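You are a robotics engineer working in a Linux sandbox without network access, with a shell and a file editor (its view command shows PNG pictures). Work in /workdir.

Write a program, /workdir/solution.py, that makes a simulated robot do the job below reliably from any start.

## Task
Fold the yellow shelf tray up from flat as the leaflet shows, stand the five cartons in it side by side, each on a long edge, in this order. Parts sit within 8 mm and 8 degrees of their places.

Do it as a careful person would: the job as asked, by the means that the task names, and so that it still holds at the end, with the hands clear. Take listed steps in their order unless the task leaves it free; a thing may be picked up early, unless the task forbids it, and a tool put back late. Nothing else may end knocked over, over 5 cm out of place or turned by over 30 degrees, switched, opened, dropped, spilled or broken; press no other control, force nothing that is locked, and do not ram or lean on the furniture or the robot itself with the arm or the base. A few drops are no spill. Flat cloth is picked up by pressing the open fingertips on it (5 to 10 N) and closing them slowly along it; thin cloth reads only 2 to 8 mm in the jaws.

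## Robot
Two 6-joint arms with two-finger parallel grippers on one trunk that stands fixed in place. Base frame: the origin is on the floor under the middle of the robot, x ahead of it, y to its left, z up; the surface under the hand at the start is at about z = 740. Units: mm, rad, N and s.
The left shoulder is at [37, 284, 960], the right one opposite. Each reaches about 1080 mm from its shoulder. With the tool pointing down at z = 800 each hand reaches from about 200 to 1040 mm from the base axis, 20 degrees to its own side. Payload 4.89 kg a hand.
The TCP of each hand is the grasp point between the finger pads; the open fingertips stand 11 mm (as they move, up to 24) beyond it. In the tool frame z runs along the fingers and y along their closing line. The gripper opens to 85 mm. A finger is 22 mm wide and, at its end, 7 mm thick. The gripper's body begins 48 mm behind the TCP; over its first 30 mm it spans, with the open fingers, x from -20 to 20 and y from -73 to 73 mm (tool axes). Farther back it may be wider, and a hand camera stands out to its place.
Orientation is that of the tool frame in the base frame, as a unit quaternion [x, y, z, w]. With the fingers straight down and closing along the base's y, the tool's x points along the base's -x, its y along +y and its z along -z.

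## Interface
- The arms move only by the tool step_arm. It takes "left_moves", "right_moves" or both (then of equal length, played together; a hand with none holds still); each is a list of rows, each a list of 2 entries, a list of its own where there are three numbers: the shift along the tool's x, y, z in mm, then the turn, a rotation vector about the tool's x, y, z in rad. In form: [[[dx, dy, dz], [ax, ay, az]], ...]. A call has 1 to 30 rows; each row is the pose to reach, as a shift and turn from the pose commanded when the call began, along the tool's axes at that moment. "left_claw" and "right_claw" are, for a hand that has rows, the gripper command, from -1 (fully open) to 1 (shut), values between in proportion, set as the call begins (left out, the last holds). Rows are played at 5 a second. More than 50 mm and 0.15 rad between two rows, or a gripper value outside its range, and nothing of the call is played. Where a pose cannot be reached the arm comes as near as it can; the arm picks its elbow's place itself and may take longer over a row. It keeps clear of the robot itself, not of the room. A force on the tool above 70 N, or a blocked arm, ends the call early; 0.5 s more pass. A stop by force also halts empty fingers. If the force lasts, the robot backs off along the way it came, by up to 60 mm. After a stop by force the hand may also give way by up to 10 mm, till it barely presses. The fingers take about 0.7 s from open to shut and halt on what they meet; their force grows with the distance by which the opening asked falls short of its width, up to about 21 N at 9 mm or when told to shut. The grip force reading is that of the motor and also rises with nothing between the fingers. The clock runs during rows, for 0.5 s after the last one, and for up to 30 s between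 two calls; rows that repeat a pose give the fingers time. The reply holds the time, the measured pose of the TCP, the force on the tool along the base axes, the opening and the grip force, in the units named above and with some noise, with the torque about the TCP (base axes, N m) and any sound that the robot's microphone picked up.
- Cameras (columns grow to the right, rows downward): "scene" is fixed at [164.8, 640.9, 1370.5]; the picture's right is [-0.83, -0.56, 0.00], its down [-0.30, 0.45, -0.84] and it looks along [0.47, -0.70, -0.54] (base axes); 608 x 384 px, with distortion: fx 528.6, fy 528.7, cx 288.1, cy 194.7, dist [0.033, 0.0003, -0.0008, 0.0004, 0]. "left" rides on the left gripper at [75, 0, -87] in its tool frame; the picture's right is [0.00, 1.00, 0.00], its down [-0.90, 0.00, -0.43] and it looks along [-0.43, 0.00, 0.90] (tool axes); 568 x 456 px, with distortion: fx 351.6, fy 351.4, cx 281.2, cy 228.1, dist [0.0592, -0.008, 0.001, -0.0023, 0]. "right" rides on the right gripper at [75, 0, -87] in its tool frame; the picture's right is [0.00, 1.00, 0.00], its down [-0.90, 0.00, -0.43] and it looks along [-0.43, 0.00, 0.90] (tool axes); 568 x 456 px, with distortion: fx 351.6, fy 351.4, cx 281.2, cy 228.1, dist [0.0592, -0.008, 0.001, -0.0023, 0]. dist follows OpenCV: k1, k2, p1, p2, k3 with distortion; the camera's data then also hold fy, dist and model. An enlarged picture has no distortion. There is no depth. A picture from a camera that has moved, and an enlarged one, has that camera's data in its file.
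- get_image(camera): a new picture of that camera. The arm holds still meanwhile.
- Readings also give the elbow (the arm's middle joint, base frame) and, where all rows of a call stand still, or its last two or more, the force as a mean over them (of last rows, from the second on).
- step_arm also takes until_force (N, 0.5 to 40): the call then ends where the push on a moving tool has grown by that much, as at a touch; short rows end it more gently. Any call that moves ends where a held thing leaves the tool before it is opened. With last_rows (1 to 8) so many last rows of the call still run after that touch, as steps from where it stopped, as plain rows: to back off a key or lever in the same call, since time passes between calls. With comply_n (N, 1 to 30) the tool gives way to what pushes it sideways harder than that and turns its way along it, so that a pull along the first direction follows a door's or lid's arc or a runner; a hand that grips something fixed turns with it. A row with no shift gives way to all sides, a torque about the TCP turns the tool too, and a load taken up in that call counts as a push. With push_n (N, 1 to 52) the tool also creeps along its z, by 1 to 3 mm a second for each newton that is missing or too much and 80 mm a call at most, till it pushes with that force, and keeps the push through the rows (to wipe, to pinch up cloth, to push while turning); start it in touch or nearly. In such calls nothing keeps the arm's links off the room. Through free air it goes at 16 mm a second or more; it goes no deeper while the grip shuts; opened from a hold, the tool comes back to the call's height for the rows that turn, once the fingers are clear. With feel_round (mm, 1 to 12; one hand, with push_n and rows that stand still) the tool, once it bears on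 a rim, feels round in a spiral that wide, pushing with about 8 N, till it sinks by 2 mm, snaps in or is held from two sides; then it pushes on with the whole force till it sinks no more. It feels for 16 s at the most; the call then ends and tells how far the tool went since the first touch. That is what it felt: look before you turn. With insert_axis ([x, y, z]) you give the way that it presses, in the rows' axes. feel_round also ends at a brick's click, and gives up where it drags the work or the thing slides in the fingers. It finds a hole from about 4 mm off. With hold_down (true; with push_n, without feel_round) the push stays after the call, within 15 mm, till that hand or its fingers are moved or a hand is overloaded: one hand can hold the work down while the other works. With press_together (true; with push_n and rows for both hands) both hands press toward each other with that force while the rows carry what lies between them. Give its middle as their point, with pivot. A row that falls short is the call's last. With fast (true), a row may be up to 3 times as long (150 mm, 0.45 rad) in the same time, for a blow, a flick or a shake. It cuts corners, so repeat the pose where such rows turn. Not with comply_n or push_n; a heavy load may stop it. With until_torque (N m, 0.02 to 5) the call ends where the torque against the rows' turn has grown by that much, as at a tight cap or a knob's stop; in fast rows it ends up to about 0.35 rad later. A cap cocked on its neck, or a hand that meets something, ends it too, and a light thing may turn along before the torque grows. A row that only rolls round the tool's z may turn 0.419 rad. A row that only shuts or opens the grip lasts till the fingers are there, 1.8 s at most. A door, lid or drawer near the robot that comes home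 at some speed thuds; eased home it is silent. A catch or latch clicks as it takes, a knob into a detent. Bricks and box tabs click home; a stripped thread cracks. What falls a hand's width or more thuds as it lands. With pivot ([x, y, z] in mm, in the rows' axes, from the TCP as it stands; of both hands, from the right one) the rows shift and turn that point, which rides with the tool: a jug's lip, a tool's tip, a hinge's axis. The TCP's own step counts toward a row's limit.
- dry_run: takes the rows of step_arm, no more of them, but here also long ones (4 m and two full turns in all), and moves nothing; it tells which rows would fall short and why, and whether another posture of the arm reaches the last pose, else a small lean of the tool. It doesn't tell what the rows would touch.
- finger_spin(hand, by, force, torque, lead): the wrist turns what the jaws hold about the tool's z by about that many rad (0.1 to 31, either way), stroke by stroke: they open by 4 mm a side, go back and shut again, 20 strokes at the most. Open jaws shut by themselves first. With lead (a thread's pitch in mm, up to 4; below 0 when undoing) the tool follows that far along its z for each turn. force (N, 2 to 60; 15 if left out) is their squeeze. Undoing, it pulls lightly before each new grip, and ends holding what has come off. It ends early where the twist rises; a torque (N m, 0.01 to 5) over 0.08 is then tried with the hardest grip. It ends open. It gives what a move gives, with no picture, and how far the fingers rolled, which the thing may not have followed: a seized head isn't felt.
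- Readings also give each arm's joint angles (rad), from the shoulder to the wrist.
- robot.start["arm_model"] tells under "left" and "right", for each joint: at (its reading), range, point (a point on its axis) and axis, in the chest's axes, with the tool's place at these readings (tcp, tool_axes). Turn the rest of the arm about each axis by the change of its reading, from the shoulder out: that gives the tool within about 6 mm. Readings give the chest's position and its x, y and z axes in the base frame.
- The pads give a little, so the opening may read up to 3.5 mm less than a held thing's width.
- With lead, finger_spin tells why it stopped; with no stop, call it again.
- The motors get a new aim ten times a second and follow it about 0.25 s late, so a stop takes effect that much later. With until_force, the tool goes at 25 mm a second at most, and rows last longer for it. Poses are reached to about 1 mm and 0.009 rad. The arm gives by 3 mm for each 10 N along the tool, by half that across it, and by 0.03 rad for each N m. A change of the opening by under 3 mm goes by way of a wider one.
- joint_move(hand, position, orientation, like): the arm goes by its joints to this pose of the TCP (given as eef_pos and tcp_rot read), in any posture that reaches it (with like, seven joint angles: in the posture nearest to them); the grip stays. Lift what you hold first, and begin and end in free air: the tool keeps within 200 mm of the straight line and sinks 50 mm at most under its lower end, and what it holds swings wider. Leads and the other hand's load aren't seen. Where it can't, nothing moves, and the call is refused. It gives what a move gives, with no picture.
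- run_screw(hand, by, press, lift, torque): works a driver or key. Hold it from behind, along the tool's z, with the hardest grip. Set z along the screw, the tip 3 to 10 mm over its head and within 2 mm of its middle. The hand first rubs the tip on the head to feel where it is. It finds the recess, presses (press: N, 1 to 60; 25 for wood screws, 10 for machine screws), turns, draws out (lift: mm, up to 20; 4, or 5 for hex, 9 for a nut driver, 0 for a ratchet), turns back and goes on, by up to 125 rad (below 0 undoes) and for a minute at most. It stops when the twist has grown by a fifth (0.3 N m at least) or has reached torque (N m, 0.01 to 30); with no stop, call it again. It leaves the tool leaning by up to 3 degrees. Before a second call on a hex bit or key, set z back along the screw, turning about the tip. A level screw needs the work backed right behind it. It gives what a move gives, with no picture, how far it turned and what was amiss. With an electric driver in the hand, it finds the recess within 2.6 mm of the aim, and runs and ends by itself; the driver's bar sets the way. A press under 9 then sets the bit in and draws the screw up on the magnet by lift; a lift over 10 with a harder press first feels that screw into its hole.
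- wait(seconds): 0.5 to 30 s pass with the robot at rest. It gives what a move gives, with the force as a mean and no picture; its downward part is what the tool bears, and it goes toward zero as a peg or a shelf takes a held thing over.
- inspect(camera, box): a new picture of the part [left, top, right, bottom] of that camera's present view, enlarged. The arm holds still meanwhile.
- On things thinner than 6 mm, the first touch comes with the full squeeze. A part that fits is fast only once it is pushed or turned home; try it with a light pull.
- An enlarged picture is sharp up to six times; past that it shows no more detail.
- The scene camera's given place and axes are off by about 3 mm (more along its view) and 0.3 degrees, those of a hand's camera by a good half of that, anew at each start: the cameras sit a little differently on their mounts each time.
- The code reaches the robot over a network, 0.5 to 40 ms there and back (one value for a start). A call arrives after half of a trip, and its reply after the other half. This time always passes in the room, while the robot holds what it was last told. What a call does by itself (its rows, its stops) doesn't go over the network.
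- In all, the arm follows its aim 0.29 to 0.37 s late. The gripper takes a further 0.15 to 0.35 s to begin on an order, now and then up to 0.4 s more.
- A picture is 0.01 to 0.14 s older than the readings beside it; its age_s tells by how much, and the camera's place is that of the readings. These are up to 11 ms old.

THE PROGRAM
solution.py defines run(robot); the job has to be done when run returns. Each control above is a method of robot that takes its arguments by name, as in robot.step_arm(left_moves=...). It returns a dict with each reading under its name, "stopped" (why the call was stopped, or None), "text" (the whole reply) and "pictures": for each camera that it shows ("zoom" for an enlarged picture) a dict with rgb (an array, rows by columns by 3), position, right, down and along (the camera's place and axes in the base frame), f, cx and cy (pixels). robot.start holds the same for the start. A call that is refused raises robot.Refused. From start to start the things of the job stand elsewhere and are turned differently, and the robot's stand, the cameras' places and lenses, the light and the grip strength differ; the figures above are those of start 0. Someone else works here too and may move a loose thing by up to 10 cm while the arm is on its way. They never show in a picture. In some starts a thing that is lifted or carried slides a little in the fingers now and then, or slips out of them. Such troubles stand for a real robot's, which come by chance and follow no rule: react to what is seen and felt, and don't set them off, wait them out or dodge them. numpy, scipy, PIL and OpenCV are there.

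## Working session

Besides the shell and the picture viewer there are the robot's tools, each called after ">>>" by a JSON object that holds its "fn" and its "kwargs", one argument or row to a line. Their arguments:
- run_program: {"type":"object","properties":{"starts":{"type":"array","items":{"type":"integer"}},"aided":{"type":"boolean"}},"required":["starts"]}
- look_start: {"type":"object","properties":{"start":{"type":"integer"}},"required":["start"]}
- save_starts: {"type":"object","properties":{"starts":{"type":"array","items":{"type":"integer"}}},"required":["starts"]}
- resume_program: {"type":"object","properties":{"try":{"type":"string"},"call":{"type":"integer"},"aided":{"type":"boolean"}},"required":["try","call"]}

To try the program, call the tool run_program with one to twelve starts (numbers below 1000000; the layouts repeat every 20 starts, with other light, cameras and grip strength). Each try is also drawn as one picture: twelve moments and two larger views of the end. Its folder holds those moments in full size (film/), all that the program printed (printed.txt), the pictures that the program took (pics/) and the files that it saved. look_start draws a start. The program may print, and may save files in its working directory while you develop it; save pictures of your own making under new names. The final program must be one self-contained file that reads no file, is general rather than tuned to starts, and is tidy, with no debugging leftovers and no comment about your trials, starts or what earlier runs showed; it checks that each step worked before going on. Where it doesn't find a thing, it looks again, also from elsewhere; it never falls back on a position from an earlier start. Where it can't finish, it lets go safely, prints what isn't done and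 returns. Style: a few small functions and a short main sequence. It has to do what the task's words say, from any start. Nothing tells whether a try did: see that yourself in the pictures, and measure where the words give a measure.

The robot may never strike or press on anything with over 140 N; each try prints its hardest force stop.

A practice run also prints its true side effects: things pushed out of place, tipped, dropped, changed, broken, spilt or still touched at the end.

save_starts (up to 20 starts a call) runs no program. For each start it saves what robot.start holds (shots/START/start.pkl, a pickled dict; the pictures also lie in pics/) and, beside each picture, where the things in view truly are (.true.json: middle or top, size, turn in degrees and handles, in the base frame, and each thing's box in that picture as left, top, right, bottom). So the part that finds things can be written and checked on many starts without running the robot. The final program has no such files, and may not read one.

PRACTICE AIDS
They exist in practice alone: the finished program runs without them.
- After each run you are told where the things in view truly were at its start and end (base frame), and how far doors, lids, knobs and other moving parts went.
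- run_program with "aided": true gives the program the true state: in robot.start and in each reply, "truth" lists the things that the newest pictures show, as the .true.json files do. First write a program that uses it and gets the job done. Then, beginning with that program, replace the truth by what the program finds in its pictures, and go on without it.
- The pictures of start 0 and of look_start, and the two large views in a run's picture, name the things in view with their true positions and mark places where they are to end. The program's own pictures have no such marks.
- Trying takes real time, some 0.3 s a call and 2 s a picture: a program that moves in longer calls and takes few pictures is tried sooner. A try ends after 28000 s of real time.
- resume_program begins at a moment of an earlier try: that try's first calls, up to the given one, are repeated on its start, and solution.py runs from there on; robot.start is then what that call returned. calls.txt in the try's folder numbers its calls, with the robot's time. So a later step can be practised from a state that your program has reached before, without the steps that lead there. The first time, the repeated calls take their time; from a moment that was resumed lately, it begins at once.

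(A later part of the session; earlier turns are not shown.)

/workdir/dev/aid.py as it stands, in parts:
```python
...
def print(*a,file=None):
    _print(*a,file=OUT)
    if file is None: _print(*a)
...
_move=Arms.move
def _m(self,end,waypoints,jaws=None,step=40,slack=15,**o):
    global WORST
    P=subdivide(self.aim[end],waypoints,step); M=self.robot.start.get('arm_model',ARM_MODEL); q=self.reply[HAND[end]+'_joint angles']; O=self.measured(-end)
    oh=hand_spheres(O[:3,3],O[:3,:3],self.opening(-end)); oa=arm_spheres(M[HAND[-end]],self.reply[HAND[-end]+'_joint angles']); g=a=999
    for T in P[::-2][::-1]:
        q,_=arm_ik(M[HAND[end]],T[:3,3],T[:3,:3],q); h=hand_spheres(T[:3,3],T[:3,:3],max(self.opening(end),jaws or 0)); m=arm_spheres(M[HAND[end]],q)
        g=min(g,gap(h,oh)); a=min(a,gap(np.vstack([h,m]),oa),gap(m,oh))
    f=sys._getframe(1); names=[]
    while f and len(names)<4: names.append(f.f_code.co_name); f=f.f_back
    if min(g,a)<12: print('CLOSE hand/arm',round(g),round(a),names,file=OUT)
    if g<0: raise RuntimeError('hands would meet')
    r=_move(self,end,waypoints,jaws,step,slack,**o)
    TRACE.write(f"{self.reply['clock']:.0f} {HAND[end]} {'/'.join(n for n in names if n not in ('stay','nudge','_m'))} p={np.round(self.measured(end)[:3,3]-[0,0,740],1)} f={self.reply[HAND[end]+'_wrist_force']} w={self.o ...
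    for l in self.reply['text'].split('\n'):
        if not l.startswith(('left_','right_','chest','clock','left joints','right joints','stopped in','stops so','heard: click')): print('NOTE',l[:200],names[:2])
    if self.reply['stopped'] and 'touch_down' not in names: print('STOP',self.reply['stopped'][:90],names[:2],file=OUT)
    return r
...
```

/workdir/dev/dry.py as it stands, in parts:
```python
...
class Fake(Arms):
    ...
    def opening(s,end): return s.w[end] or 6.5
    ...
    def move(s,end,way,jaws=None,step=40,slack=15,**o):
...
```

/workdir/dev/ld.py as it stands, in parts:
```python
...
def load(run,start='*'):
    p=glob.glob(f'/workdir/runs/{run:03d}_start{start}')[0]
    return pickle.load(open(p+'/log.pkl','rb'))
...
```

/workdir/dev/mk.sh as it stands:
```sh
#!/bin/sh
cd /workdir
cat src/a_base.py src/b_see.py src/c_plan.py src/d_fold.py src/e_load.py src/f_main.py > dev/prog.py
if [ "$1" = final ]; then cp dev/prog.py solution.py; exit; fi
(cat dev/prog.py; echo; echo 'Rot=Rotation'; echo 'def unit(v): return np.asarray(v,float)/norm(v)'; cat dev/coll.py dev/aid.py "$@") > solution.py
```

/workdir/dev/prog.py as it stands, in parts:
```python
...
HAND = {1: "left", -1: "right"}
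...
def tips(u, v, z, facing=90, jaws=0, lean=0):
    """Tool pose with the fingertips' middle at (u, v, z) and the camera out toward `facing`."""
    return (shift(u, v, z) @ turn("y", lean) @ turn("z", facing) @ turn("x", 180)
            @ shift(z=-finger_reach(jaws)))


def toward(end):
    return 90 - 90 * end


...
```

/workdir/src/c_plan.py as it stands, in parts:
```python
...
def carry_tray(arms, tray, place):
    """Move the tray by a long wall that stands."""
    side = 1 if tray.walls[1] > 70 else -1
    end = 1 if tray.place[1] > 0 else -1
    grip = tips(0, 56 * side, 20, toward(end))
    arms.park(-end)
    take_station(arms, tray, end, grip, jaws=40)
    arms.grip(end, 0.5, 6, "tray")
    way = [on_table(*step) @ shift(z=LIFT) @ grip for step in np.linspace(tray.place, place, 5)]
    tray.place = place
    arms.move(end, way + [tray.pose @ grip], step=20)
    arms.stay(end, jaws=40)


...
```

>>> {"fn": "resume_program", "kwargs": {
  "try": "039_start46",
  "call": 69,
  "aided": true
}}

```text
start 46: the program ran to its end; ended at 129 s after 2 calls; force stops 0; side effects: st tray back is still touched; picture: runs/040_start46/film.png
truly, at the start (base frame, mm): yellow shelf tray middle [589.0, 5.0, 741.0], turned 49.0 degrees; sealed battery carton middle [569.0, 474.0, 800.0], turned -31.0 degrees; sealed battery carton middle [540.0, 426.0, 800.0], turned -31.0 degrees; sealed battery carton middle [512.0, 377.0, 800.0], turned -31.0 degrees; sealed battery carton middle [566.0, -245.0, 800.0], turned 3.0 degrees; sealed battery carton middle [569.0, -300.0, 800.0], turned 3.0 degrees; yellow shelf tray right back ear middle [614.0, 154.0, 741.0], turned to 0.0 degrees (shut 90.0, open 0.0); yellow shelf tray left front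 ear middle [564.0, -145.0, 741.0], turned to -0.0 degrees (shut 90.0, open 0.0); yellow shelf tray front wall middle [650.0, -49.0, 741.0], turned to -0.0 degrees (shut 90.0, open 0.0); leaflet middle [854.0, -27.0, 873.0], turned -94.0 degrees; carton comb middle [567.0, -272.0, 755.0], turned -87.0 degrees; yellow shelf tray right inner wall middle [714.0, 148.0, 741.0], turned to -0.0 degrees (shut 90.0, open 0.0); yellow shelf tray right wall top middle [695.0, 127.0, 741.0], turned to -0.0 degrees (shut 90.0, open 0.0); yellow shelf tray right outer wall middle [677.0, 106.0, 741.0], turned to 0.0 degrees (shut 90.0, open 0.0); carton comb middle [540.0, 426.0, 755.0], turned -121.0 degrees; yellow shelf tray left outer wall middle [501.0, -96.0, 741.0], turned to 0.0 degrees (shut 90.0, open 0.0)
truly, at the end (base frame, mm): yellow shelf tray middle [562.0, 33.0, 744.0], turned 90.0 degrees; sealed battery carton middle [569.0, 474.0, 800.0], turned -31.0 degrees; sealed battery carton middle [540.0, 426.0, 800.0], turned -31.0 degrees; sealed battery carton middle [512.0, 377.0, 800.0], turned -31.0 degrees; sealed battery carton middle [566.0, -245.0, 800.0], turned 3.0 degrees; sealed battery carton middle [569.0, -300.0, 800.0], turned 3.0 degrees; yellow shelf tray back wall middle [509.0, 33.0, 767.0], turned to 95.9 degrees (shut 90.0, open 0.0); yellow shelf tray right back ear middle [501.0, 161.0, 766.0], turned to -19.7 degrees (shut 90.0, open 0.0); yellow shelf tray left back ear middle [500.0, -95.0, 766.0], turned to -19.7 degrees (shut 90.0, open 0.0); yellow shelf tray front wall middle [643.0, 33.0, 749.0], turned to 0.3 degrees (shut 90.0, open 0.0); yellow shelf tray right outer wall middle [563.0, 167.0, 744.0], turned to 0.2 degrees (shut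 90.0, open 0.0); yellow shelf tray left outer wall middle [562.0, -101.0, 744.0], turned to 0.2 degrees (shut 90.0, open 0.0); yellow shelf tray right wall top middle [563.0, 196.0, 744.0], turned to 0.0 degrees (shut 90.0, open 0.0); yellow shelf tray left wall top middle [562.0, -129.0, 744.0], turned to -0.0 degrees (shut 90.0, open 0.0); yellow shelf tray right front ear middle [642.0, 162.0, 749.0], turned to 0.1 degrees (shut 90.0, open 0.0); yellow shelf tray left front ear middle [641.0, -96.0, 749.0], turned to 0.1 degrees (shut 90.0, open 0.0)
truly, parts that move: yellow shelf tray right back ear turns from 90 (shut) to 0 (open) degrees: 0 at the start, -39.8 to 0 on the way, -19.7 at the end; yellow shelf tray left front ear turns from 90 (shut) to 0 (open) degrees: -0 at the start, -0 to 0.1 on the way, 0.1 at the end; yellow shelf tray front wall turns from 90 (shut) to 0 (open) degrees: -0 at the start, -0 to 0.3 on the way, 0.3 at the end; yellow shelf tray right inner wall turns from 90 (shut) to 0 (open) degrees: -0 at the start, -0 to -0 on the way, 0 at the end; yellow shelf tray right wall top turns from 90 (shut) to 0 (open) degrees: -0 at the start, -0 to -0 on the way, 0 at the end; yellow shelf tray right outer wall turns from 90 (shut) to 0 (open) degrees: 0 at the start, 0 to 0.2 on the way, 0.2 at the end; yellow shelf tray left outer wall turns from 90 (shut) to 0 (open) degrees: 0 at the start, 0 to 0.2 on the way, 0.2 at the end; yellow shelf tray left wall top turns from 90 (shut) to 0 (open) degrees: -0 at the start, -0 to -0 on the way, -0 at the end
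[0.438, 0.59, 0.0, 1.801, 2.395, 1.571, -1.854] [0.026, -0.005, 0.0, 1.634, 1.625, 1.569, 0.023] [551.1, 42.4, 784.7]
a move of the left hand ended early (it fell short)
clock: 129.0
left_eef_pos: [509.3, 33.5, 805.5]
left_tcp_rot: [0.707, 0.707, 0.002, 0.004]
left_wrist_force: [-2.1, 4.5, 50.8]
left_torque: [0.07, 0.17, -0.03]
left_grip_width: 2.3
left_grasp_force: 36.1
left_joint angles: [0.482, 0.508, 0.0, 1.876, 2.393, 1.571, -1.089]
left_elbow: [238.7, 319.1, 1332.6]
right_eef_pos: [543.9, -273.4, 1121.1]
right_tcp_rot: [-0.002, 1.0, 0.0, -0.001]
right_wrist_force: [0.8, 0.1, -0.1]
right_torque: [0.05, 0.0, 0.01]
right_grip_width: 85.0
right_grasp_force: 0.0
right_joint angles: [0.026, -0.005, 0.0, 1.634, 1.625, 1.571, 0.023]
right_elbow: [57.0, -412.5, 1385.1]
left joints allow a turn about the tool's z of: [1.92, -4.014]
chest position: [-0.8, -0.0, 959.9]
chest axes: [[1.0, 0.0, 0.0008], [0.0, 1.0, 0.0], [-0.0008, 0.0, 1.0]]
[506.2  36.3 784. ]
```

```bash
cd /workdir; python - <<'E'
p='src/c_plan.py'; s=open(p).read()
s=s.replace("grip = tips(0, 56 * side, 20, toward(end))","grip = tips(0, 56 * side, 10, toward(end))")
s=s.replace('''    arms.move(end, way + [tray.pose @ grip], step=20)
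''','''    arms.move(end, way, step=20)
    arms.move(end, [tray.pose @ grip], step=4, until_force=4)
''')
open(p,'w').write(s)
p='dev/aid.py'; s=open(p).read()
s=s.replace('''    r=_move(self,end,waypoints,jaws,step,slack,**o)
''','''    try: r=_move(self,end,waypoints,jaws,step,slack,**o)
    except Trouble:
        print('FAILED MOVE',names,self.reply[HAND[end]+'_eef_pos'],self.reply[HAND[end]+'_wrist_force'],self.opening(end),'goal',P[-1][:3,3],[l for l in self.reply['text'].split('\\n') if not l.startswith(('left_','right_','chest','clock'))],file=OUT); raise
''')
open(p,'w').write(s)
E
dev/mk.sh; cd dev; OMP_NUM_THREADS=1 python dry.py | tail -4 | cut -c1-200
```

```text
16 [(4, 692, 64, 90), (5, 672, -26, 90)] 
17 [(3, 531, -89, 90), (4, 471, -79, 90), (5, 451, -139, 90)] 
18 bench(15, 'fold_end', 4) [(5, 572, -140, 90)] 
19 bench(15, 'fold_ears', 3) [(2, 665, -35, 96), (4, 725, -25, 90)] 
```

>>> {"fn": "run_program", "kwargs": {
  "starts": [47,48,49,50],
  "aided": true
}}

```text
start 47: the program ran to its end; ended at 861 s after 438 calls; force stops 0; side effects: none; picture: runs/041_start47/film.png
truly, at the start (base frame, mm): yellow shelf tray middle [706.0, -24.0, 741.0], turned -91.0 degrees; sealed battery carton middle [794.0, 347.0, 800.0], turned -8.0 degrees; sealed battery carton middle [786.0, 292.0, 800.0], turned -8.0 degrees; sealed battery carton middle [779.0, 236.0, 800.0], turned -8.0 degrees; sealed battery carton middle [663.0, -314.0, 800.0], turned -35.0 degrees; sealed battery carton middle [631.0, -360.0, 800.0], turned -35.0 degrees; yellow shelf tray right inner wall middle [701.0, -214.0, 741.0], turned to -0.0 degrees (shut 90.0, open 0.0); yellow shelf tray right wall top middle [702.0, -186.0, 741.0],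 turned to -0.0 degrees (shut 90.0, open 0.0); carton comb middle [647.0, -337.0, 755.0], turned -125.0 degrees; yellow shelf tray right outer wall middle [703.0, -158.0, 741.0], turned to 0.0 degrees (shut 90.0, open 0.0); yellow shelf tray right front ear middle [623.0, -152.0, 741.0], turned to 0.0 degrees (shut 90.0, open 0.0); yellow shelf tray right back ear middle [782.0, -155.0, 741.0], turned to 0.0 degrees (shut 90.0, open 0.0); carton comb middle [786.0, 292.0, 755.0], turned -98.0 degrees; yellow shelf tray left inner wall middle [710.0, 166.0, 741.0], turned to -0.0 degrees (shut 90.0, open 0.0); yellow shelf tray front wall middle [625.0, -22.0, 741.0], turned to -0.0 degrees (shut 90.0, open 0.0); yellow shelf tray left wall top middle [709.0, 138.0, 741.0], turned to -0.0 degrees (shut 90.0, open 0.0)
truly, at the end (base frame, mm): sealed battery carton middle [695.0, -89.0, 796.0], turned -91.0 degrees; sealed battery carton middle [716.0, -91.0, 796.0], turned -91.0 degrees; sealed battery carton middle [736.0, -90.0, 796.0], turned -91.0 degrees; sealed battery carton middle [675.0, -89.0, 796.0], turned -91.0 degrees; sealed battery carton middle [653.0, -91.0, 796.0], turned -91.0 degrees; carton comb middle [647.0, -337.0, 755.0], turned -125.0 degrees; carton comb middle [786.0, 292.0, 755.0], turned -98.0 degrees; yellow shelf tray right wall top middle [691.0, -197.0, 793.0], turned to 88.5 degrees (shut 90.0, open 0.0); yellow shelf tray right outer wall middle [691.0, -200.0, 767.0], turned to 89.5 degrees (shut 90.0, open 0.0); yellow shelf tray front wall middle [638.0, -91.0, 767.0], turned to 89.5 degrees (shut 90.0, open 0.0)
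truly, parts that move: yellow shelf tray right inner wall turns from 90 (shut) to 0 (open) degrees: -0 at the start, -0 to 103.3 on the way, 90.7 at the end; yellow shelf tray right wall top turns from 90 (shut) to 0 (open) degrees: -0 at the start, -0 to 103.8 on the way, 88.5 at the end; yellow shelf tray right outer wall turns from 90 (shut) to 0 (open) degrees: 0 at the start, -0.1 to 90.5 on the way, 89.5 at the end; yellow shelf tray right front ear turns from 90 (shut) to 0 (open) degrees: 0 at the start, -45.9 to 152.3 on the way, 89.5 at the end; yellow shelf tray right back ear turns from 90 (shut) to 0 (open) degrees: 0 at the start, -38.6 to 149.2 on the way, 89.5 at the end; yellow shelf tray left inner wall turns from 90 (shut) to 0 (open) degrees: -0 at the start, -0 to 107.1 on the way, 92.5 at the end; yellow shelf tray front wall turns from 90 (shut) to 0 (open) degrees: -0 at the start, -0 to 153.9 on the way, 89.5 at the end; yellow shelf tray left wall top turns from 90 (shut) to 0 (open) degrees: -0 at the start, -0 to 103.2 on the way, 87.9 at the end
The tray is folded and holds the five cartons.

start 48: the program ran to its end; ended at 402 s after 222 calls; force stops 0; side effects: none; picture: runs/041_start48/film.png
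truly, at the start (base frame, mm): yellow shelf tray middle [519.0, 55.0, 741.0], turned -137.0 degrees; sealed battery carton middle [537.0, 418.0, 800.0], turned 15.0 degrees; sealed battery carton middle [551.0, 364.0, 800.0], turned 15.0 degrees; sealed battery carton middle [565.0, 310.0, 800.0], turned 15.0 degrees; sealed battery carton middle [600.0, -229.0, 800.0], turned -8.0 degrees; sealed battery carton middle [593.0, -284.0, 800.0], turned -8.0 degrees; carton comb middle [597.0, -256.0, 755.0], turned -98.0 degrees; carton comb middle [551.0, 364.0, 755.0], turned -75.0 degrees; yellow shelf tray left front ear middle [560.0, 201.0, 741.0], turned to -0.0 degrees (shut 90.0, open 0.0); yellow shelf tray left inner wall middle [659.0, 184.0, 741.0], turned to -0.0 degrees (shut 90.0, open 0.0); yellow shelf tray left wall top middle [638.0, 165.0, 741.0], turned to -0.0 degrees (shut 90.0, open 0.0); yellow shelf tray left outer wall middle [617.0, 146.0, 741.0], turned to 0.0 degrees (shut 90.0, open 0.0); yellow shelf tray right back ear middle [477.0, -91.0, 741.0], turned to 0.0 degrees (shut 90.0, open 0.0); yellow shelf tray back wall middle [574.0, -5.0, 741.0], turned to -0.0 degrees (shut 90.0, open 0.0); yellow shelf tray left back ear middle [668.0, 84.0, 741.0], turned to 0.0 degrees (shut 90.0, open 0.0); yellow shelf tray front wall middle [464.0, 115.0, 741.0], turned to -0.0 degrees (shut 90.0, open 0.0)
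truly, at the end (base frame, mm): yellow shelf tray middle [443.0, 16.0, 741.0], turned -95.0 degrees; sealed battery carton middle [537.0, 418.0, 800.0], turned 15.0 degrees; sealed battery carton middle [551.0, 364.0, 800.0], turned 15.0 degrees; sealed battery carton middle [565.0, 310.0, 800.0], turned 15.0 degrees; sealed battery carton middle [600.0, -229.0, 800.0], turned -8.0 degrees; sealed battery carton middle [593.0, -284.0, 800.0], turned -8.0 degrees; carton comb middle [551.0, 364.0, 755.0], turned -75.0 degrees; carton comb middle [597.0, -256.0, 755.0], turned -98.0 degrees; yellow shelf tray right back ear middle [497.0, -117.0, 765.0], turned to -26.4 degrees (shut 90.0, open 0.0); yellow shelf tray left inner wall middle [462.0, 205.0, 741.0], turned to -0.0 degrees (shut 90.0, open 0.0); yellow shelf tray right inner wall middle [425.0, -173.0, 741.0], turned to -0.0 degrees (shut 90.0, open 0.0); yellow shelf tray left back ear middle [521.0, 136.0, 765.0], turned to -26.4 degrees (shut 90.0, open 0.0); yellow shelf tray right wall top middle [428.0, -146.0, 741.0], turned to -0.0 degrees (shut 90.0, open 0.0); yellow shelf tray left wall top middle [459.0, 177.0, 741.0], turned to -0.0 degrees (shut 90.0, open 0.0); yellow shelf tray right outer wall middle [431.0, -118.0, 741.0], turned to 0.2 degrees (shut 90.0, open 0.0); yellow shelf tray left outer wall middle [456.0, 149.0, 741.0], turned to 0.0 degrees (shut 90.0, open 0.0)
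truly, parts that move: yellow shelf tray left front ear turns from 90 (shut) to 0 (open) degrees: -0 at the start, -0 to 0.1 on the way, 0 at the end; yellow shelf tray left inner wall turns from 90 (shut) to 0 (open) degrees: -0 at the start, -0 to -0 on the way, -0 at the end; yellow shelf tray left wall top turns from 90 (shut) to 0 (open) degrees: -0 at the start, -0 to -0 on the way, -0 at the end; yellow shelf tray left outer wall turns from 90 (shut) to 0 (open) degrees: 0 at the start, 0 to 0 on the way, 0 at the end; yellow shelf tray right back ear turns from 90 (shut) to 0 (open) degrees: 0 at the start, -50.8 to 0 on the way, -26.4 at the end; yellow shelf tray back wall turns from 90 (shut) to 0 (open) degrees: -0 at the start, -0 to 155.1 on the way, 89.8 at the end; yellow shelf tray left back ear turns from 90 (shut) to 0 (open) degrees: 0 at the start, -50.8 to 0 on the way, -26.4 at the end; yellow shelf tray front wall turns from 90 (shut) to 0 (open) degrees: -0 at the start, -0 to 0.1 on the way, 0 at the end
Trouble: the left hand did not feel the table where it should.
Trouble: the left hand did not feel the table where it should.
Trouble: the left hand did not feel the table where it should.
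Trouble: the left hand did not feel the table where it should.
Trouble: the left hand did not feel the table where it should.
Trouble: the left hand did not feel the table where it should.
Not done: the second long wall, the left ears, the right ears, the first end wall, the second end wall, carton 1, carton 2, carton 3, carton 4, carton 5.

start 49: the program ran to its end; ended at 834 s after 452 calls; force stops 0; side effects: none; picture: runs/041_start49/film.png
truly, at the start (base frame, mm): yellow shelf tray middle [583.0, -76.0, 741.0], turned -138.0 degrees; sealed battery carton middle [625.0, 379.0, 800.0], turned -33.0 degrees; sealed battery carton middle [594.0, 332.0, 800.0], turned -33.0 degrees; sealed battery carton middle [564.0, 285.0, 800.0], turned -33.0 degrees; sealed battery carton middle [573.0, -288.0, 800.0], turned 22.0 degrees; sealed battery carton middle [594.0, -339.0, 800.0], turned 22.0 degrees; yellow shelf tray left front ear middle [626.0, 70.0, 741.0], turned to -0.0 degrees (shut 90.0, open 0.0); carton comb middle [584.0, -314.0, 755.0], turned -68.0 degrees; carton comb middle [594.0, 332.0, 755.0], turned -123.0 degrees; yellow shelf tray back wall middle [637.0, -136.0, 741.0], turned to -0.0 degrees (shut 90.0, open 0.0); yellow shelf tray left inner wall middle [724.0, 52.0, 741.0], turned to -0.0 degrees (shut 90.0, open 0.0); yellow shelf tray left wall top middle [704.0, 33.0, 741.0], turned to -0.0 degrees (shut 90.0, open 0.0); yellow shelf tray right back ear middle [540.0, -221.0, 741.0], turned to 0.0 degrees (shut 90.0, open 0.0); yellow shelf tray left outer wall middle [683.0, 14.0, 741.0], turned to 0.0 degrees (shut 90.0, open 0.0); yellow shelf tray front wall middle [529.0, -15.0, 741.0], turned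 to -0.0 degrees (shut 90.0, open 0.0); leaflet middle [876.0, -4.0, 873.0], turned -97.0 degrees
truly, at the end (base frame, mm): yellow shelf tray middle [482.0, -24.0, 741.0], turned -90.0 degrees; sealed battery carton middle [625.0, 379.0, 800.0], turned -33.0 degrees; sealed battery carton middle [594.0, 332.0, 800.0], turned -33.0 degrees; sealed battery carton middle [564.0, 285.0, 800.0], turned -33.0 degrees; sealed battery carton middle [573.0, -288.0, 800.0], turned 22.0 degrees; sealed battery carton middle [594.0, -339.0, 800.0], turned 22.0 degrees; carton comb middle [584.0, -314.0, 755.0], turned -68.0 degrees; carton comb middle [594.0, 332.0, 755.0], turned -123.0 degrees; yellow shelf tray right back ear middle [521.0, -129.0, 771.0], turned to 89.7 degrees (shut 90.0, open 0.0); yellow shelf tray right inner wall middle [482.0, -214.0, 741.0], turned to -0.0 degrees (shut 90.0, open 0.0); yellow shelf tray left inner wall middle [483.0, 101.0, 807.0], turned to 43.4 degrees (shut 90.0, open 0.0); yellow shelf tray right wall top middle [482.0, -186.0, 741.0], turned to -0.0 degrees (shut 90.0, open 0.0); yellow shelf tray left wall top middle [483.0, 116.0, 784.0], turned to 32.9 degrees (shut 90.0, open 0.0); yellow shelf tray right front ear middle [443.0, -128.0, 771.0], turned to 93.0 degrees (shut 90.0, open 0.0); yellow shelf tray right outer wall middle [482.0, -158.0, 741.0], turned to 0.1 degrees (shut 90.0, open 0.0); yellow shelf tray left outer wall middle [483.0, 100.0, 762.0], turned to 52.0 degrees (shut 90.0, open 0.0)
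truly, parts that move: yellow shelf tray left front ear turns from 90 (shut) to 0 (open) degrees: -0 at the start, -39.1 to 155.4 on the way, 92.8 at the end; yellow shelf tray back wall turns from 90 (shut) to 0 (open) degrees: -0 at the start, -0 to 154.6 on the way, 74.3 at the end; yellow shelf tray left inner wall turns from 90 (shut) to 0 (open) degrees: -0 at the start, -0 to 86.9 on the way, 43.4 at the end; yellow shelf tray left wall top turns from 90 (shut) to 0 (open) degrees: -0 at the start, -0.1 to 79 on the way, 32.9 at the end; yellow shelf tray right back ear turns from 90 (shut) to 0 (open) degrees: 0 at the start, -48.6 to 151 on the way, 89.7 at the end; yellow shelf tray left outer wall turns from 90 (shut) to 0 (open) degrees: 0 at the start, -0.1 to 100 on the way, 52 at the end; yellow shelf tray front wall turns from 90 (shut) to 0 (open) degrees: -0 at the start, -0 to 152.3 on the way, 73.2 at the end; yellow shelf tray right outer wall turns from 90 (shut) to 0 (open) degrees: 0 at the start, 0 to 0.2 on the way, 0.1 at the end
Trouble: an ear or its wall has sprung back.
Trouble: a move of the left hand ended early (it fell short).
Trouble: the tray does not look as it should.
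Trouble: the tray does not look as it should.
Trouble: the tray does not look as it should.
Trouble: the tray does not look as it should.
Trouble: the tray does not look as it should.
Not done: the first end wall, the second end wall, carton 1, carton 2, carton 3, carton 4, carton 5.

start 50: the program ran to its end; ended at 944 s after 484 calls; force stops 0; side effects: none; picture: runs/041_start50/film.png
truly, at the start (base frame, mm): yellow shelf tray middle [652.0, -161.0, 741.0], turned -119.0 degrees; sealed battery carton middle [671.0, 312.0, 800.0], turned 30.0 degrees; sealed battery carton middle [699.0, 264.0, 800.0], turned 30.0 degrees; sealed battery carton middle [726.0, 215.0, 800.0], turned 30.0 degrees; sealed battery carton middle [695.0, -379.0, 800.0], turned 8.0 degrees; sealed battery carton middle [703.0, -435.0, 800.0], turned 8.0 degrees; yellow shelf tray right inner wall middle [560.0, -327.0, 741.0], turned to -0.0 degrees (shut 90.0, open 0.0); yellow shelf tray right wall top middle [574.0, -303.0, 741.0], turned to -0.0 degrees (shut 90.0, open 0.0); yellow shelf tray right front ear middle [520.0, -236.0, 741.0], turned to 0.0 degrees (shut 90.0, open 0.0); yellow shelf tray right outer wall middle [587.0, -278.0, 741.0], turned to 0.0 degrees (shut 90.0, open 0.0); yellow shelf tray right back ear middle [659.0, -313.0, 741.0], turned to 0.0 degrees (shut 90.0, open 0.0); carton comb middle [699.0, -407.0, 755.0], turned -82.0 degrees; yellow shelf tray front wall middle [581.0, -122.0, 741.0], turned to -0.0 degrees (shut 90.0, open 0.0); carton comb middle [699.0, 264.0, 755.0], turned -60.0 degrees; yellow shelf tray left front ear middle [646.0, -10.0, 741.0], turned to -0.0 degrees (shut 90.0, open 0.0); yellow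 shelf tray back wall middle [723.0, -201.0, 741.0], turned to -0.0 degrees (shut 90.0, open 0.0)
truly, at the end (base frame, mm): sealed battery carton middle [562.0, -104.0, 796.0], turned -92.0 degrees; sealed battery carton middle [582.0, -105.0, 796.0], turned -92.0 degrees; sealed battery carton middle [603.0, -104.0, 796.0], turned -92.0 degrees; sealed battery carton middle [541.0, -105.0, 796.0], turned -91.0 degrees; sealed battery carton middle [520.0, -101.0, 797.0], turned -92.0 degrees; carton comb middle [699.0, -407.0, 755.0], turned -82.0 degrees; carton comb middle [699.0, 264.0, 755.0], turned -60.0 degrees; yellow shelf tray right wall top middle [556.0, -211.0, 793.0], turned to 88.8 degrees (shut 90.0, open 0.0); yellow shelf tray right outer wall middle [556.0, -213.0, 767.0], turned to 89.5 degrees (shut 90.0, open 0.0)
truly, parts that move: yellow shelf tray right inner wall turns from 90 (shut) to 0 (open) degrees: -0 at the start, -0 to 101.3 on the way, 91.5 at the end; yellow shelf tray right wall top turns from 90 (shut) to 0 (open) degrees: -0 at the start, -0 to 103.9 on the way, 88.8 at the end; yellow shelf tray right front ear turns from 90 (shut) to 0 (open) degrees: 0 at the start, -35.6 to 154.6 on the way, 89.5 at the end; yellow shelf tray right outer wall turns from 90 (shut) to 0 (open) degrees: 0 at the start, -0.1 to 90.5 on the way, 89.5 at the end; yellow shelf tray right back ear turns from 90 (shut) to 0 (open) degrees: 0 at the start, -50.8 to 152.8 on the way, 89.5 at the end; yellow shelf tray front wall turns from 90 (shut) to 0 (open) degrees: -0 at the start, -0 to 151.6 on the way, 89.1 at the end; yellow shelf tray left front ear turns from 90 (shut) to 0 (open) degrees: -0 at the start, -35.6 to 154.6 on the way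, 89.5 at the end; yellow shelf tray back wall turns from 90 (shut) to 0 (open) degrees: -0 at the start, -0 to 155.1 on the way, 89.4 at the end
The tray is folded and holds the five cartons.
```

```bash
cd /workdir/runs; cut -c1-220 041_start48/dev.txt | head -14; echo; cut -c1-330 041_start49/dev.txt; echo;  grep -h -v "held\|^[0-9]* tray\|sight" 041_start47/dev.txt 041_start50/dev.txt | cut -c1-150
```

```text
14 tray [518.9  55.6  42.4] err [-0.1  0.6 -0.3] walls [0. 0.] ends [0. 0. 0. 0.] ears [0, 0, 0, 0] clicks 0 | 
104 tray [519.1  55.6  42.2] err [ 0.1  0.6 -0. ] walls [ 0. 90.] ends [0. 0. 0. 0.] ears [0, -27, 0, -24] clicks 0 | bw=92 lbe=-26 rbe=-26
141 tray [439.1  14.1  84. ] err [-0.9  0.1 -0. ] walls [ 0. 87.] ends [0. 0. 0. 0.] ears [0, -27, 0, -24] clicks 0 | bw=90 lbe=-26 rbe=-26
Trouble: the left hand did not feel the table where it should.
181 tray [439.6  14.1  84. ] err [-1.4  0.1 -0.2] walls [ 6.  87.8] ends [0. 0. 0. 0.] ears [0, -27, 0, -27] clicks 0 | bw=90 lbe=-26 rbe=-26
Trouble: the left hand did not feel the table where it should.
227 tray [439.9  14.1  84.2] err [-1.1  0.1 -0. ] walls [ 6.  87.8] ends [0. 0. 0. 0.] ears [0, -27, 0, -27] clicks 0 | bw=90 lbe=-26 rbe=-26
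Trouble: the left hand did not feel the table where it should.
274 tray [440.6  15.1  84.2] err [-1.4  0.1 -0.2] walls [ 6.  87.8] ends [0. 0. 0. 0.] ears [0, -27, 0, -24] clicks 0 | bw=90 lbe=-26 rbe=-26
Trouble: the left hand did not feel the table where it should.
319 tray [441.4  14.8  84.3] err [-1.6 -0.2 -0.1] walls [ 6.8 87. ] ends [0. 0. 0. 0.] ears [0, -27, 0, -27] clicks 0 | bw=90 lbe=-26 rbe=-26
Trouble: the left hand did not feel the table where it should.
363 tray [441.6  14.8  84.3] err [-1.4 -1.2 -0.1] walls [ 7.5 87.8] ends [0. 0. 0. 0.] ears [0, -27, 0, -27] clicks 0 | bw=90 lbe=-26 rbe=-26
Trouble: the left hand did not feel the table where it should.

13 tray [582.7 -74.5  41.8] err [-0.3  1.5 -0. ] walls [0. 0.] ends [0. 0. 0. 0.] ears [0, 0, 0, 0] clicks 0 | 
CLOSE hand/arm 10 49 ['fold_wall', 'raise_wall', 'persist', 'run']
96 tray [585.7 -74.5  41.5] err [ 0.7  1.5 -0.2] walls [91.5  0. ] ends [0. 0. 0. 0.] ears [-21, 0, -18, 0] clicks 0 | fw=91 lfe=-19 rfe=-19
129 tray [512.7  -3.3  89.9] err [-1.3  1.7 -0.1] walls [90.5  0. ] ends [0. 0. 0. 0.] ears [-21, 0, -18, 0] clicks 0 | fw=90 lfe=-19 rfe=-19
197 tray [513.4  -2.8  90.3] err [-1.6  1.2 -0.3] walls [90.5 91.5] ends [0. 0. 0. 0.] ears [-21, -24, -18, -24] clicks 0 | bw=92 fw=90 lbe=-25 lfe=-19 rbe=-25 rfe=-19
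STOP stopped in row 9 (left hand): the force on the tool changed by as much as was asked; the c ['fold_ears', 'turn_ears']
STOP stopped in row 5 (left hand): the force on the tool changed by as much as was asked; the c ['fold_ears', 'turn_ears']
299 tray [513.2  -2.8  90.7] err [-1.8  1.2 -0.4] walls [78.5 78. ] ends [0. 0. 0. 0.] ears [93, 88, 3, -21] clicks 0 | bw=79 fw=79 lbe=89 lfe=93 rbe=-21 rfe=-19
Trouble: an ear or its wall has sprung back.
311 tray [513.9  -3.   90.7] err [-1.1  1.  -0.4] walls [78.  78.8] ends [0. 0. 0. 0.] ears [93, 87, 5, -21] clicks 0 | bw=79 fw=79 lbe=89 lfe=93 rbe=-21 rfe=-19
STOP stopped in row 11 (left hand): the force on the tool changed by as much as was asked; the  ['fold_ears', 'turn_ears']
359 tray [512.9  -2.5  90.7] err [-2.1  0.5 -0.2] walls [92.5 90. ] ends [0. 0. 0. 0.] ears [91, 89, -18, -21] clicks 0 | bw=92 fw=91 lbe=89 lfe=93 rbe=-21 rfe=-19
STOP stopped in row 11 (right hand): the force on the tool changed by as much as was asked; the ['fold_ears', 'turn_ears']
459 tray [514.9  -3.5  90.6] err [-1.1  0.5 -0.3] walls [89.5 91.5] ends [0. 0. 0. 0.] ears [92, 87, 90, 88] clicks 0 | bw=92 fw=89 lbe=89 lfe=93 rbe=90 rfe=93
491 tray [480.9 -23.   89.6] err [-2.1  1.  -0.2] walls [90.5 90.8] ends [0. 0. 0. 0.] ears [92, 88, 89, 87] clicks 0 | bw=92 fw=89 lbe=89 lfe=93 rbe=90 rfe=93
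FAILED MOVE ['roll_inner_wall', 'fold_end', 'close_end', 'persist'] [482.4, 59.9, 800.5] [-2.5, -16.8, 27.4] 45.7 goal [481.6  67.  786.5] ["left joints allow a turn about the tool's z of: [3.491, -2.618]"]
Trouble: a move of the left hand ended early (it fell short).
Trouble: the tray does not look as it should.
Trouble: the tray does not look as it should.
Trouble: the tray does not look as it should.
Trouble: the tray does not look as it should.
Trouble: the tray does not look as it should.
Not done: the first end wall, the second end wall, carton 1, carton 2, carton 3, carton 4, carton 5.

CLOSE hand/arm 10 29 ['fold_wall', 'raise_wall', 'persist', 'run']
STOP stopped in row 10 (left hand): the force on the tool changed by as much as was asked; the  ['fold_ears', 'turn_ears']
STOP stopped in row 10 (left hand): the force on the tool changed by as much as was asked; the  ['fold_ears', 'turn_ears']
STOP stopped in row 11 (right hand): the force on the tool changed by as much as was asked; the ['fold_ears', 'turn_ears']
STOP stopped in row 9 (right hand): the force on the tool changed by as much as was asked; the  ['nudge', 'lock_end']
STOP stopped in row 9 (left hand): the force on the tool changed by as much as was asked; the c ['nudge', 'lock_end']
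The tray is folded and holds the five cartons.
CLOSE hand/arm 8 44 ['fold_wall', 'raise_wall', 'persist', 'run']
STOP stopped in row 10 (left hand): the force on the tool changed by as much as was asked; the  ['fold_ears', 'turn_ears']
STOP stopped in row 12 (right hand): the force on the tool changed by as much as was asked; the ['carry_tray', 'make_room']
STOP stopped in row 11 (right hand): the force on the tool changed by as much as was asked; the ['fold_ears', 'turn_ears']
STOP stopped in row 11 (right hand): the force on the tool changed by as much as was asked; the ['fold_ears', 'turn_ears']
The tray is folded and holds the five cartons.
```

View /workdir/runs/041_start48/film.png

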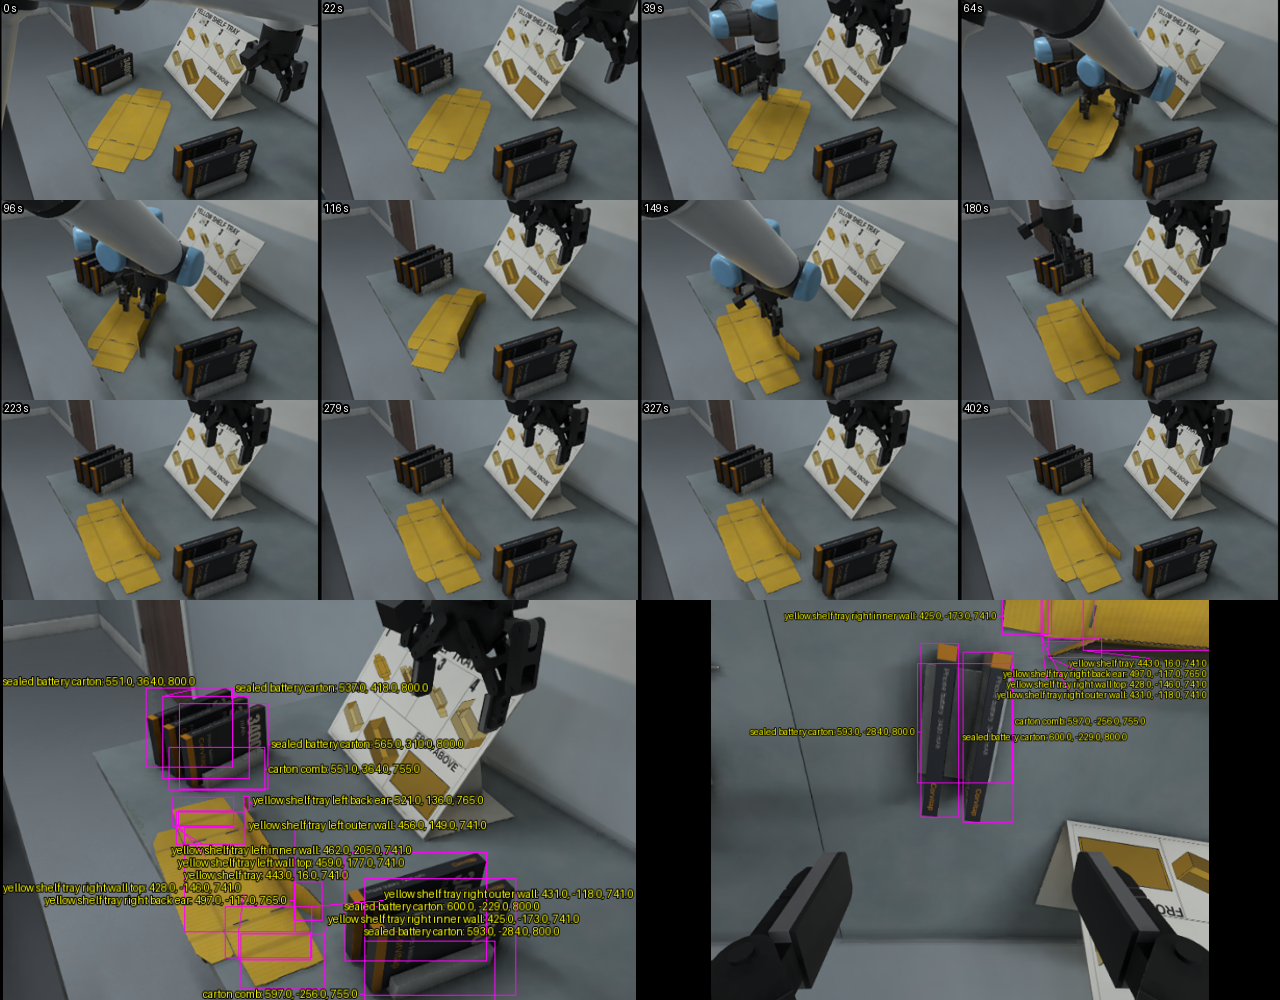

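```bash
cd /workdir/runs; awk '$1>=495 && $1<=590' 041_start49/trace.txt | cut -c1-150; cat ../dev/tab.py | head -30; cd ../dev; cat > t1.py <<'E'
from ld import *
L=load(41,49)
ims=[]
for i,e in enumerate(L):
    if 485<e['clock']<640: print(i,round(e['clock']),e['label'],e['up'],e['end'],e['tray']['place'],e['tray']['walls'],e['tray']['ends'])
E
python t1.py
```

```text
496 right travel/take_station/hold_floor/fold_end p=[480.5 -86.  100.5] f=[0.0, 0.4, 0.2] w=35.3 c=0 g=0.0
500 right take_station/hold_floor/fold_end/close_end p=[480.3 -84.6  31.1] f=[0.1, -0.3, -0.1] w=35.3 c=0 g=0.1
501 right touch_down/hold_floor/fold_end p=[480.3 -84.6  25. ] f=[0.4, 0.1, 1.7] w=35.3 c=0 g=0.0
503 right hold_floor/fold_end/close_end p=[481.3 -84.   23.3] f=[-5.5, -6.4, 35.8] w=38.2 c=0 g=10.5
509 left travel/take_station/peel/raise_end p=[481.  210.7 103.4] f=[0.1, 0.0, -0.1] w=0.2 c=0 g=29.5
512 left take_station/peel/raise_end/fold_end p=[483.9 210.3  30.6] f=[-0.7, 0.7, 0.0] w=0.2 c=0 g=30.1
514 left touch_down/peel/raise_end p=[484.  211.2  23.7] f=[1.3, 0.0, 0.3] w=0.2 c=0 g=29.5
515 left peel/raise_end/fold_end p=[484.1 204.2  23.6] f=[-2.0, 4.5, 6.2] w=0.2 c=0 g=29.5
517 left lift_edge/peel/raise_end p=[484.1 202.7  23.8] f=[-1.1, 5.9, 6.5] w=0.2 c=0 g=29.8
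521 left lift_edge/peel/raise_end/fold_end p=[483.6 186.9  62.8] f=[-0.4, 2.0, 1.2] w=0.2 c=0 g=28.1
526 left back_off/peel/raise_end/fold_end p=[483.2 217.   54.6] f=[0.4, 0.8, 0.2] w=0.2 c=0 g=29.6
527 left peel/raise_end/fold_end/close_end p=[483.8 203.4  26.4] f=[0.2, -0.2, 0.1] w=0.2 c=0 g=29.6
529 left lift_edge/peel/raise_end p=[484.2 200.   26.1] f=[0.3, 5.6, 2.3] w=0.2 c=0 g=27.6
533 left lift_edge/peel/raise_end/fold_end p=[483.9 190.9  44.4] f=[-1.2, 2.1, 0.2] w=0.2 c=0 g=28.1
545 left raise_end/fold_end/close_end/persist p=[482.   97.7  85.7] f=[0.4, 0.7, 0.0] w=0.2 c=0 g=29.7
547 left roll_inner_wall/fold_end/close_end/persist p=[482.  116.3  84.8] f=[0.1, 1.1, 0.8] w=39.6 c=0 g=0.0
554 left back_off/withdraw/persist/run p=[481.7  61.1 106.1] f=[0.3, 0.0, -0.4] w=39.9 c=0 g=0.1
556 left travel/hover/park/withdraw p=[482.2  60.  157.7] f=[1.1, -0.5, 0.2] w=39.9 c=0 g=0.2
558 left travel/hover/park/withdraw p=[571.2 330.2 379.7] f=[-1.1, 0.4, 0.8] w=85.3 c=0 g=0.0
561 right back_off/withdraw/persist/run p=[480.9 -83.9  73.2] f=[-0.5, -0.3, 0.6] w=34.9 c=0 g=0.2
562 right travel/hover/park/withdraw p=[481.5 -83.2 159.1] f=[-0.8, 0.4, 0.2] w=34.9 c=0 g=0.0
565 right travel/hover/park/withdraw p=[ 560.7 -313.7  382.4] f=[-0.2, 0.8, 0.3] w=85.0 c=0 g=0.1
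568 right travel/hover/find_tray/find_tray p=[459.7 -22.8 272. ] f=[-0.6, 0.5, -0.7] w=85.0 c=0 g=0.2
574 left travel/hover/survey/find_tray p=[469.5 220.9 459.1] f=[-0.1, -0.5, 0.0] w=85.3 c=0 g=0.0
576 right travel/hover/survey/find_tray p=[ 467.7 -219.1  457.7] f=[0.4, -1.0, 0.2] w=85.0 c=0 g=0.0
581 left travel/hover/park/find_tray p=[566.9 330.7 380.4] f=[0.0, 0.1, -0.7] w=85.3 c=0 g=0.1
584 right travel/hover/find_tray/find_tray p=[465.  -43.7 272.7] f=[0.5, -0.6, -0.6] w=85.0 c=0 g=0.1
588 right travel/hover/find_tray/find_tray p=[463.2 -24.9 271.1] f=[0.0, -0.6, 0.4] w=85.0 c=0 g=0.0
import json,pickle,numpy as np
for s in range(20):
    th={}
    for c in ['scene','left','right']:
        for t in json.load(open(f'shots/{s}/pics/000_{c}.true.json'))['things']:
            th[(t['name'],tuple(t['centre']))]=t
    d=pickle.load(open(f'shots/{s}/start.pkl','rb'))
    print('==',s,'L',d['left_eef_pos'],'R',d['right_eef_pos'],'scene',d['pictures']['scene']['position'],d['chest position'],d['pictures']['scene']['rgb'].shape,d['pictures']['scene']['f'],d['pictures']['left']['f'])
    for k,t in sorted(th.items()):
        if 'moves' in t: continue
        print('   ',t['name'],t['centre'],t.get('size'),t.get('yaw'),t.get('tilt'),t.get('foot_top_z'))
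37 491 find_tray find_tray -1 [484.9 -23.5  90. ] {1: np.float64(89.5), -1: np.float64(91.5)} {1: [0.0, 0.0], -1: [0.0, 0.0]}
38 498 take_station hold_floor -1 [480.9 -23.   89.6] {1: np.float64(90.5), -1: np.float64(90.75)} {1: [0.0, 0.0], -1: [0.0, 0.0]}
39 510 take_station peel 1 [480.9 -23.   89.6] {1: np.float64(90.5), -1: np.float64(90.75)} {1: [0.0, 0.0], -1: [0.0, 0.0]}
40 569 find_tray find_tray -1 [480.9 -23.   89.6] {1: np.float64(90.5), -1: np.float64(90.75)} {1: [0.0, 0.0], -1: [0.0, 0.0]}
41 577 survey find_tray 1 [484.4 -25.3  88.9] {1: np.float64(90.5), -1: np.float64(90.75)} {1: [0.0, 0.0], -1: [0.0, 0.0]}
42 578 survey find_tray -1 [484.4 -25.3  88.9] {1: np.float64(90.5), -1: np.float64(90.75)} {1: [0.0, 0.0], -1: [0.0, 0.0]}
43 585 find_tray find_tray -1 [488.8 -45.   90. ] {1: np.float64(90.5), -1: np.float64(90.75)} {1: [0.0, 0.0], -1: [0.0, 0.0]}
44 589 find_tray find_tray -1 [485.8 -25.5  88.6] {1: np.float64(68.0), -1: np.float64(79.5)} {1: array([0., 0.]), -1: [0.0, 0.0]}
45 596 survey find_tray 1 [485.2 -25.5  88.8] {1: np.float64(68.0), -1: np.float64(79.5)} {1: array([0., 0.]), -1: [0.0, 0.0]}
46 598 survey find_tray -1 [485.2 -25.5  88.8] {1: np.float64(68.0), -1: np.float64(79.5)} {1: array([0., 0.]), -1: [0.0, 0.0]}
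47 603 find_tray find_tray -1 [488.7 -45.   90. ] {1: np.float64(68.0), -1: np.float64(79.5)} {1: array([0., 0.]), -1: [0.0, 0.0]}
48 608 find_tray find_tray -1 [484.5 -25.5  88.9] {1: np.float64(68.75), -1: np.float64(78.75)} {1: array([0., 0.]), -1: [0.0, 0.0]}
49 614 survey find_tray 1 [484.5 -25.   88.9] {1: np.float64(68.75), -1: np.float64(78.75)} {1: array([0., 0.]), -1: [0.0, 0.0]}
50 616 survey find_tray -1 [484.5 -25.   88.9] {1: np.float64(68.75), -1: np.float64(78.75)} {1: array([0., 0.]), -1: [0.0, 0.0]}
51 626 find_tray find_tray -1 [488.8 -45.   90. ] {1: np.float64(68.75), -1: np.float64(78.75)} {1: array([0., 0.]), -1: [0.0, 0.0]}
52 630 find_tray find_tray -1 [485.2 -25.5  89. ] {1: np.float64(68.75), -1: np.float64(78.75)} {1: array([0., 0.]), -1: [0.0, 0.0]}
53 637 survey find_tray 1 [484.8 -25.5  88.9] {1: np.float64(68.75), -1: np.float64(78.75)} {1: array([0., 0.]), -1: [0.0, 0.0]}
54 638 survey find_tray -1 [484.8 -25.5  88.9] {1: np.float64(68.75), -1: np.float64(78.75)} {1: array([0., 0.]), -1: [0.0, 0.0]}
```

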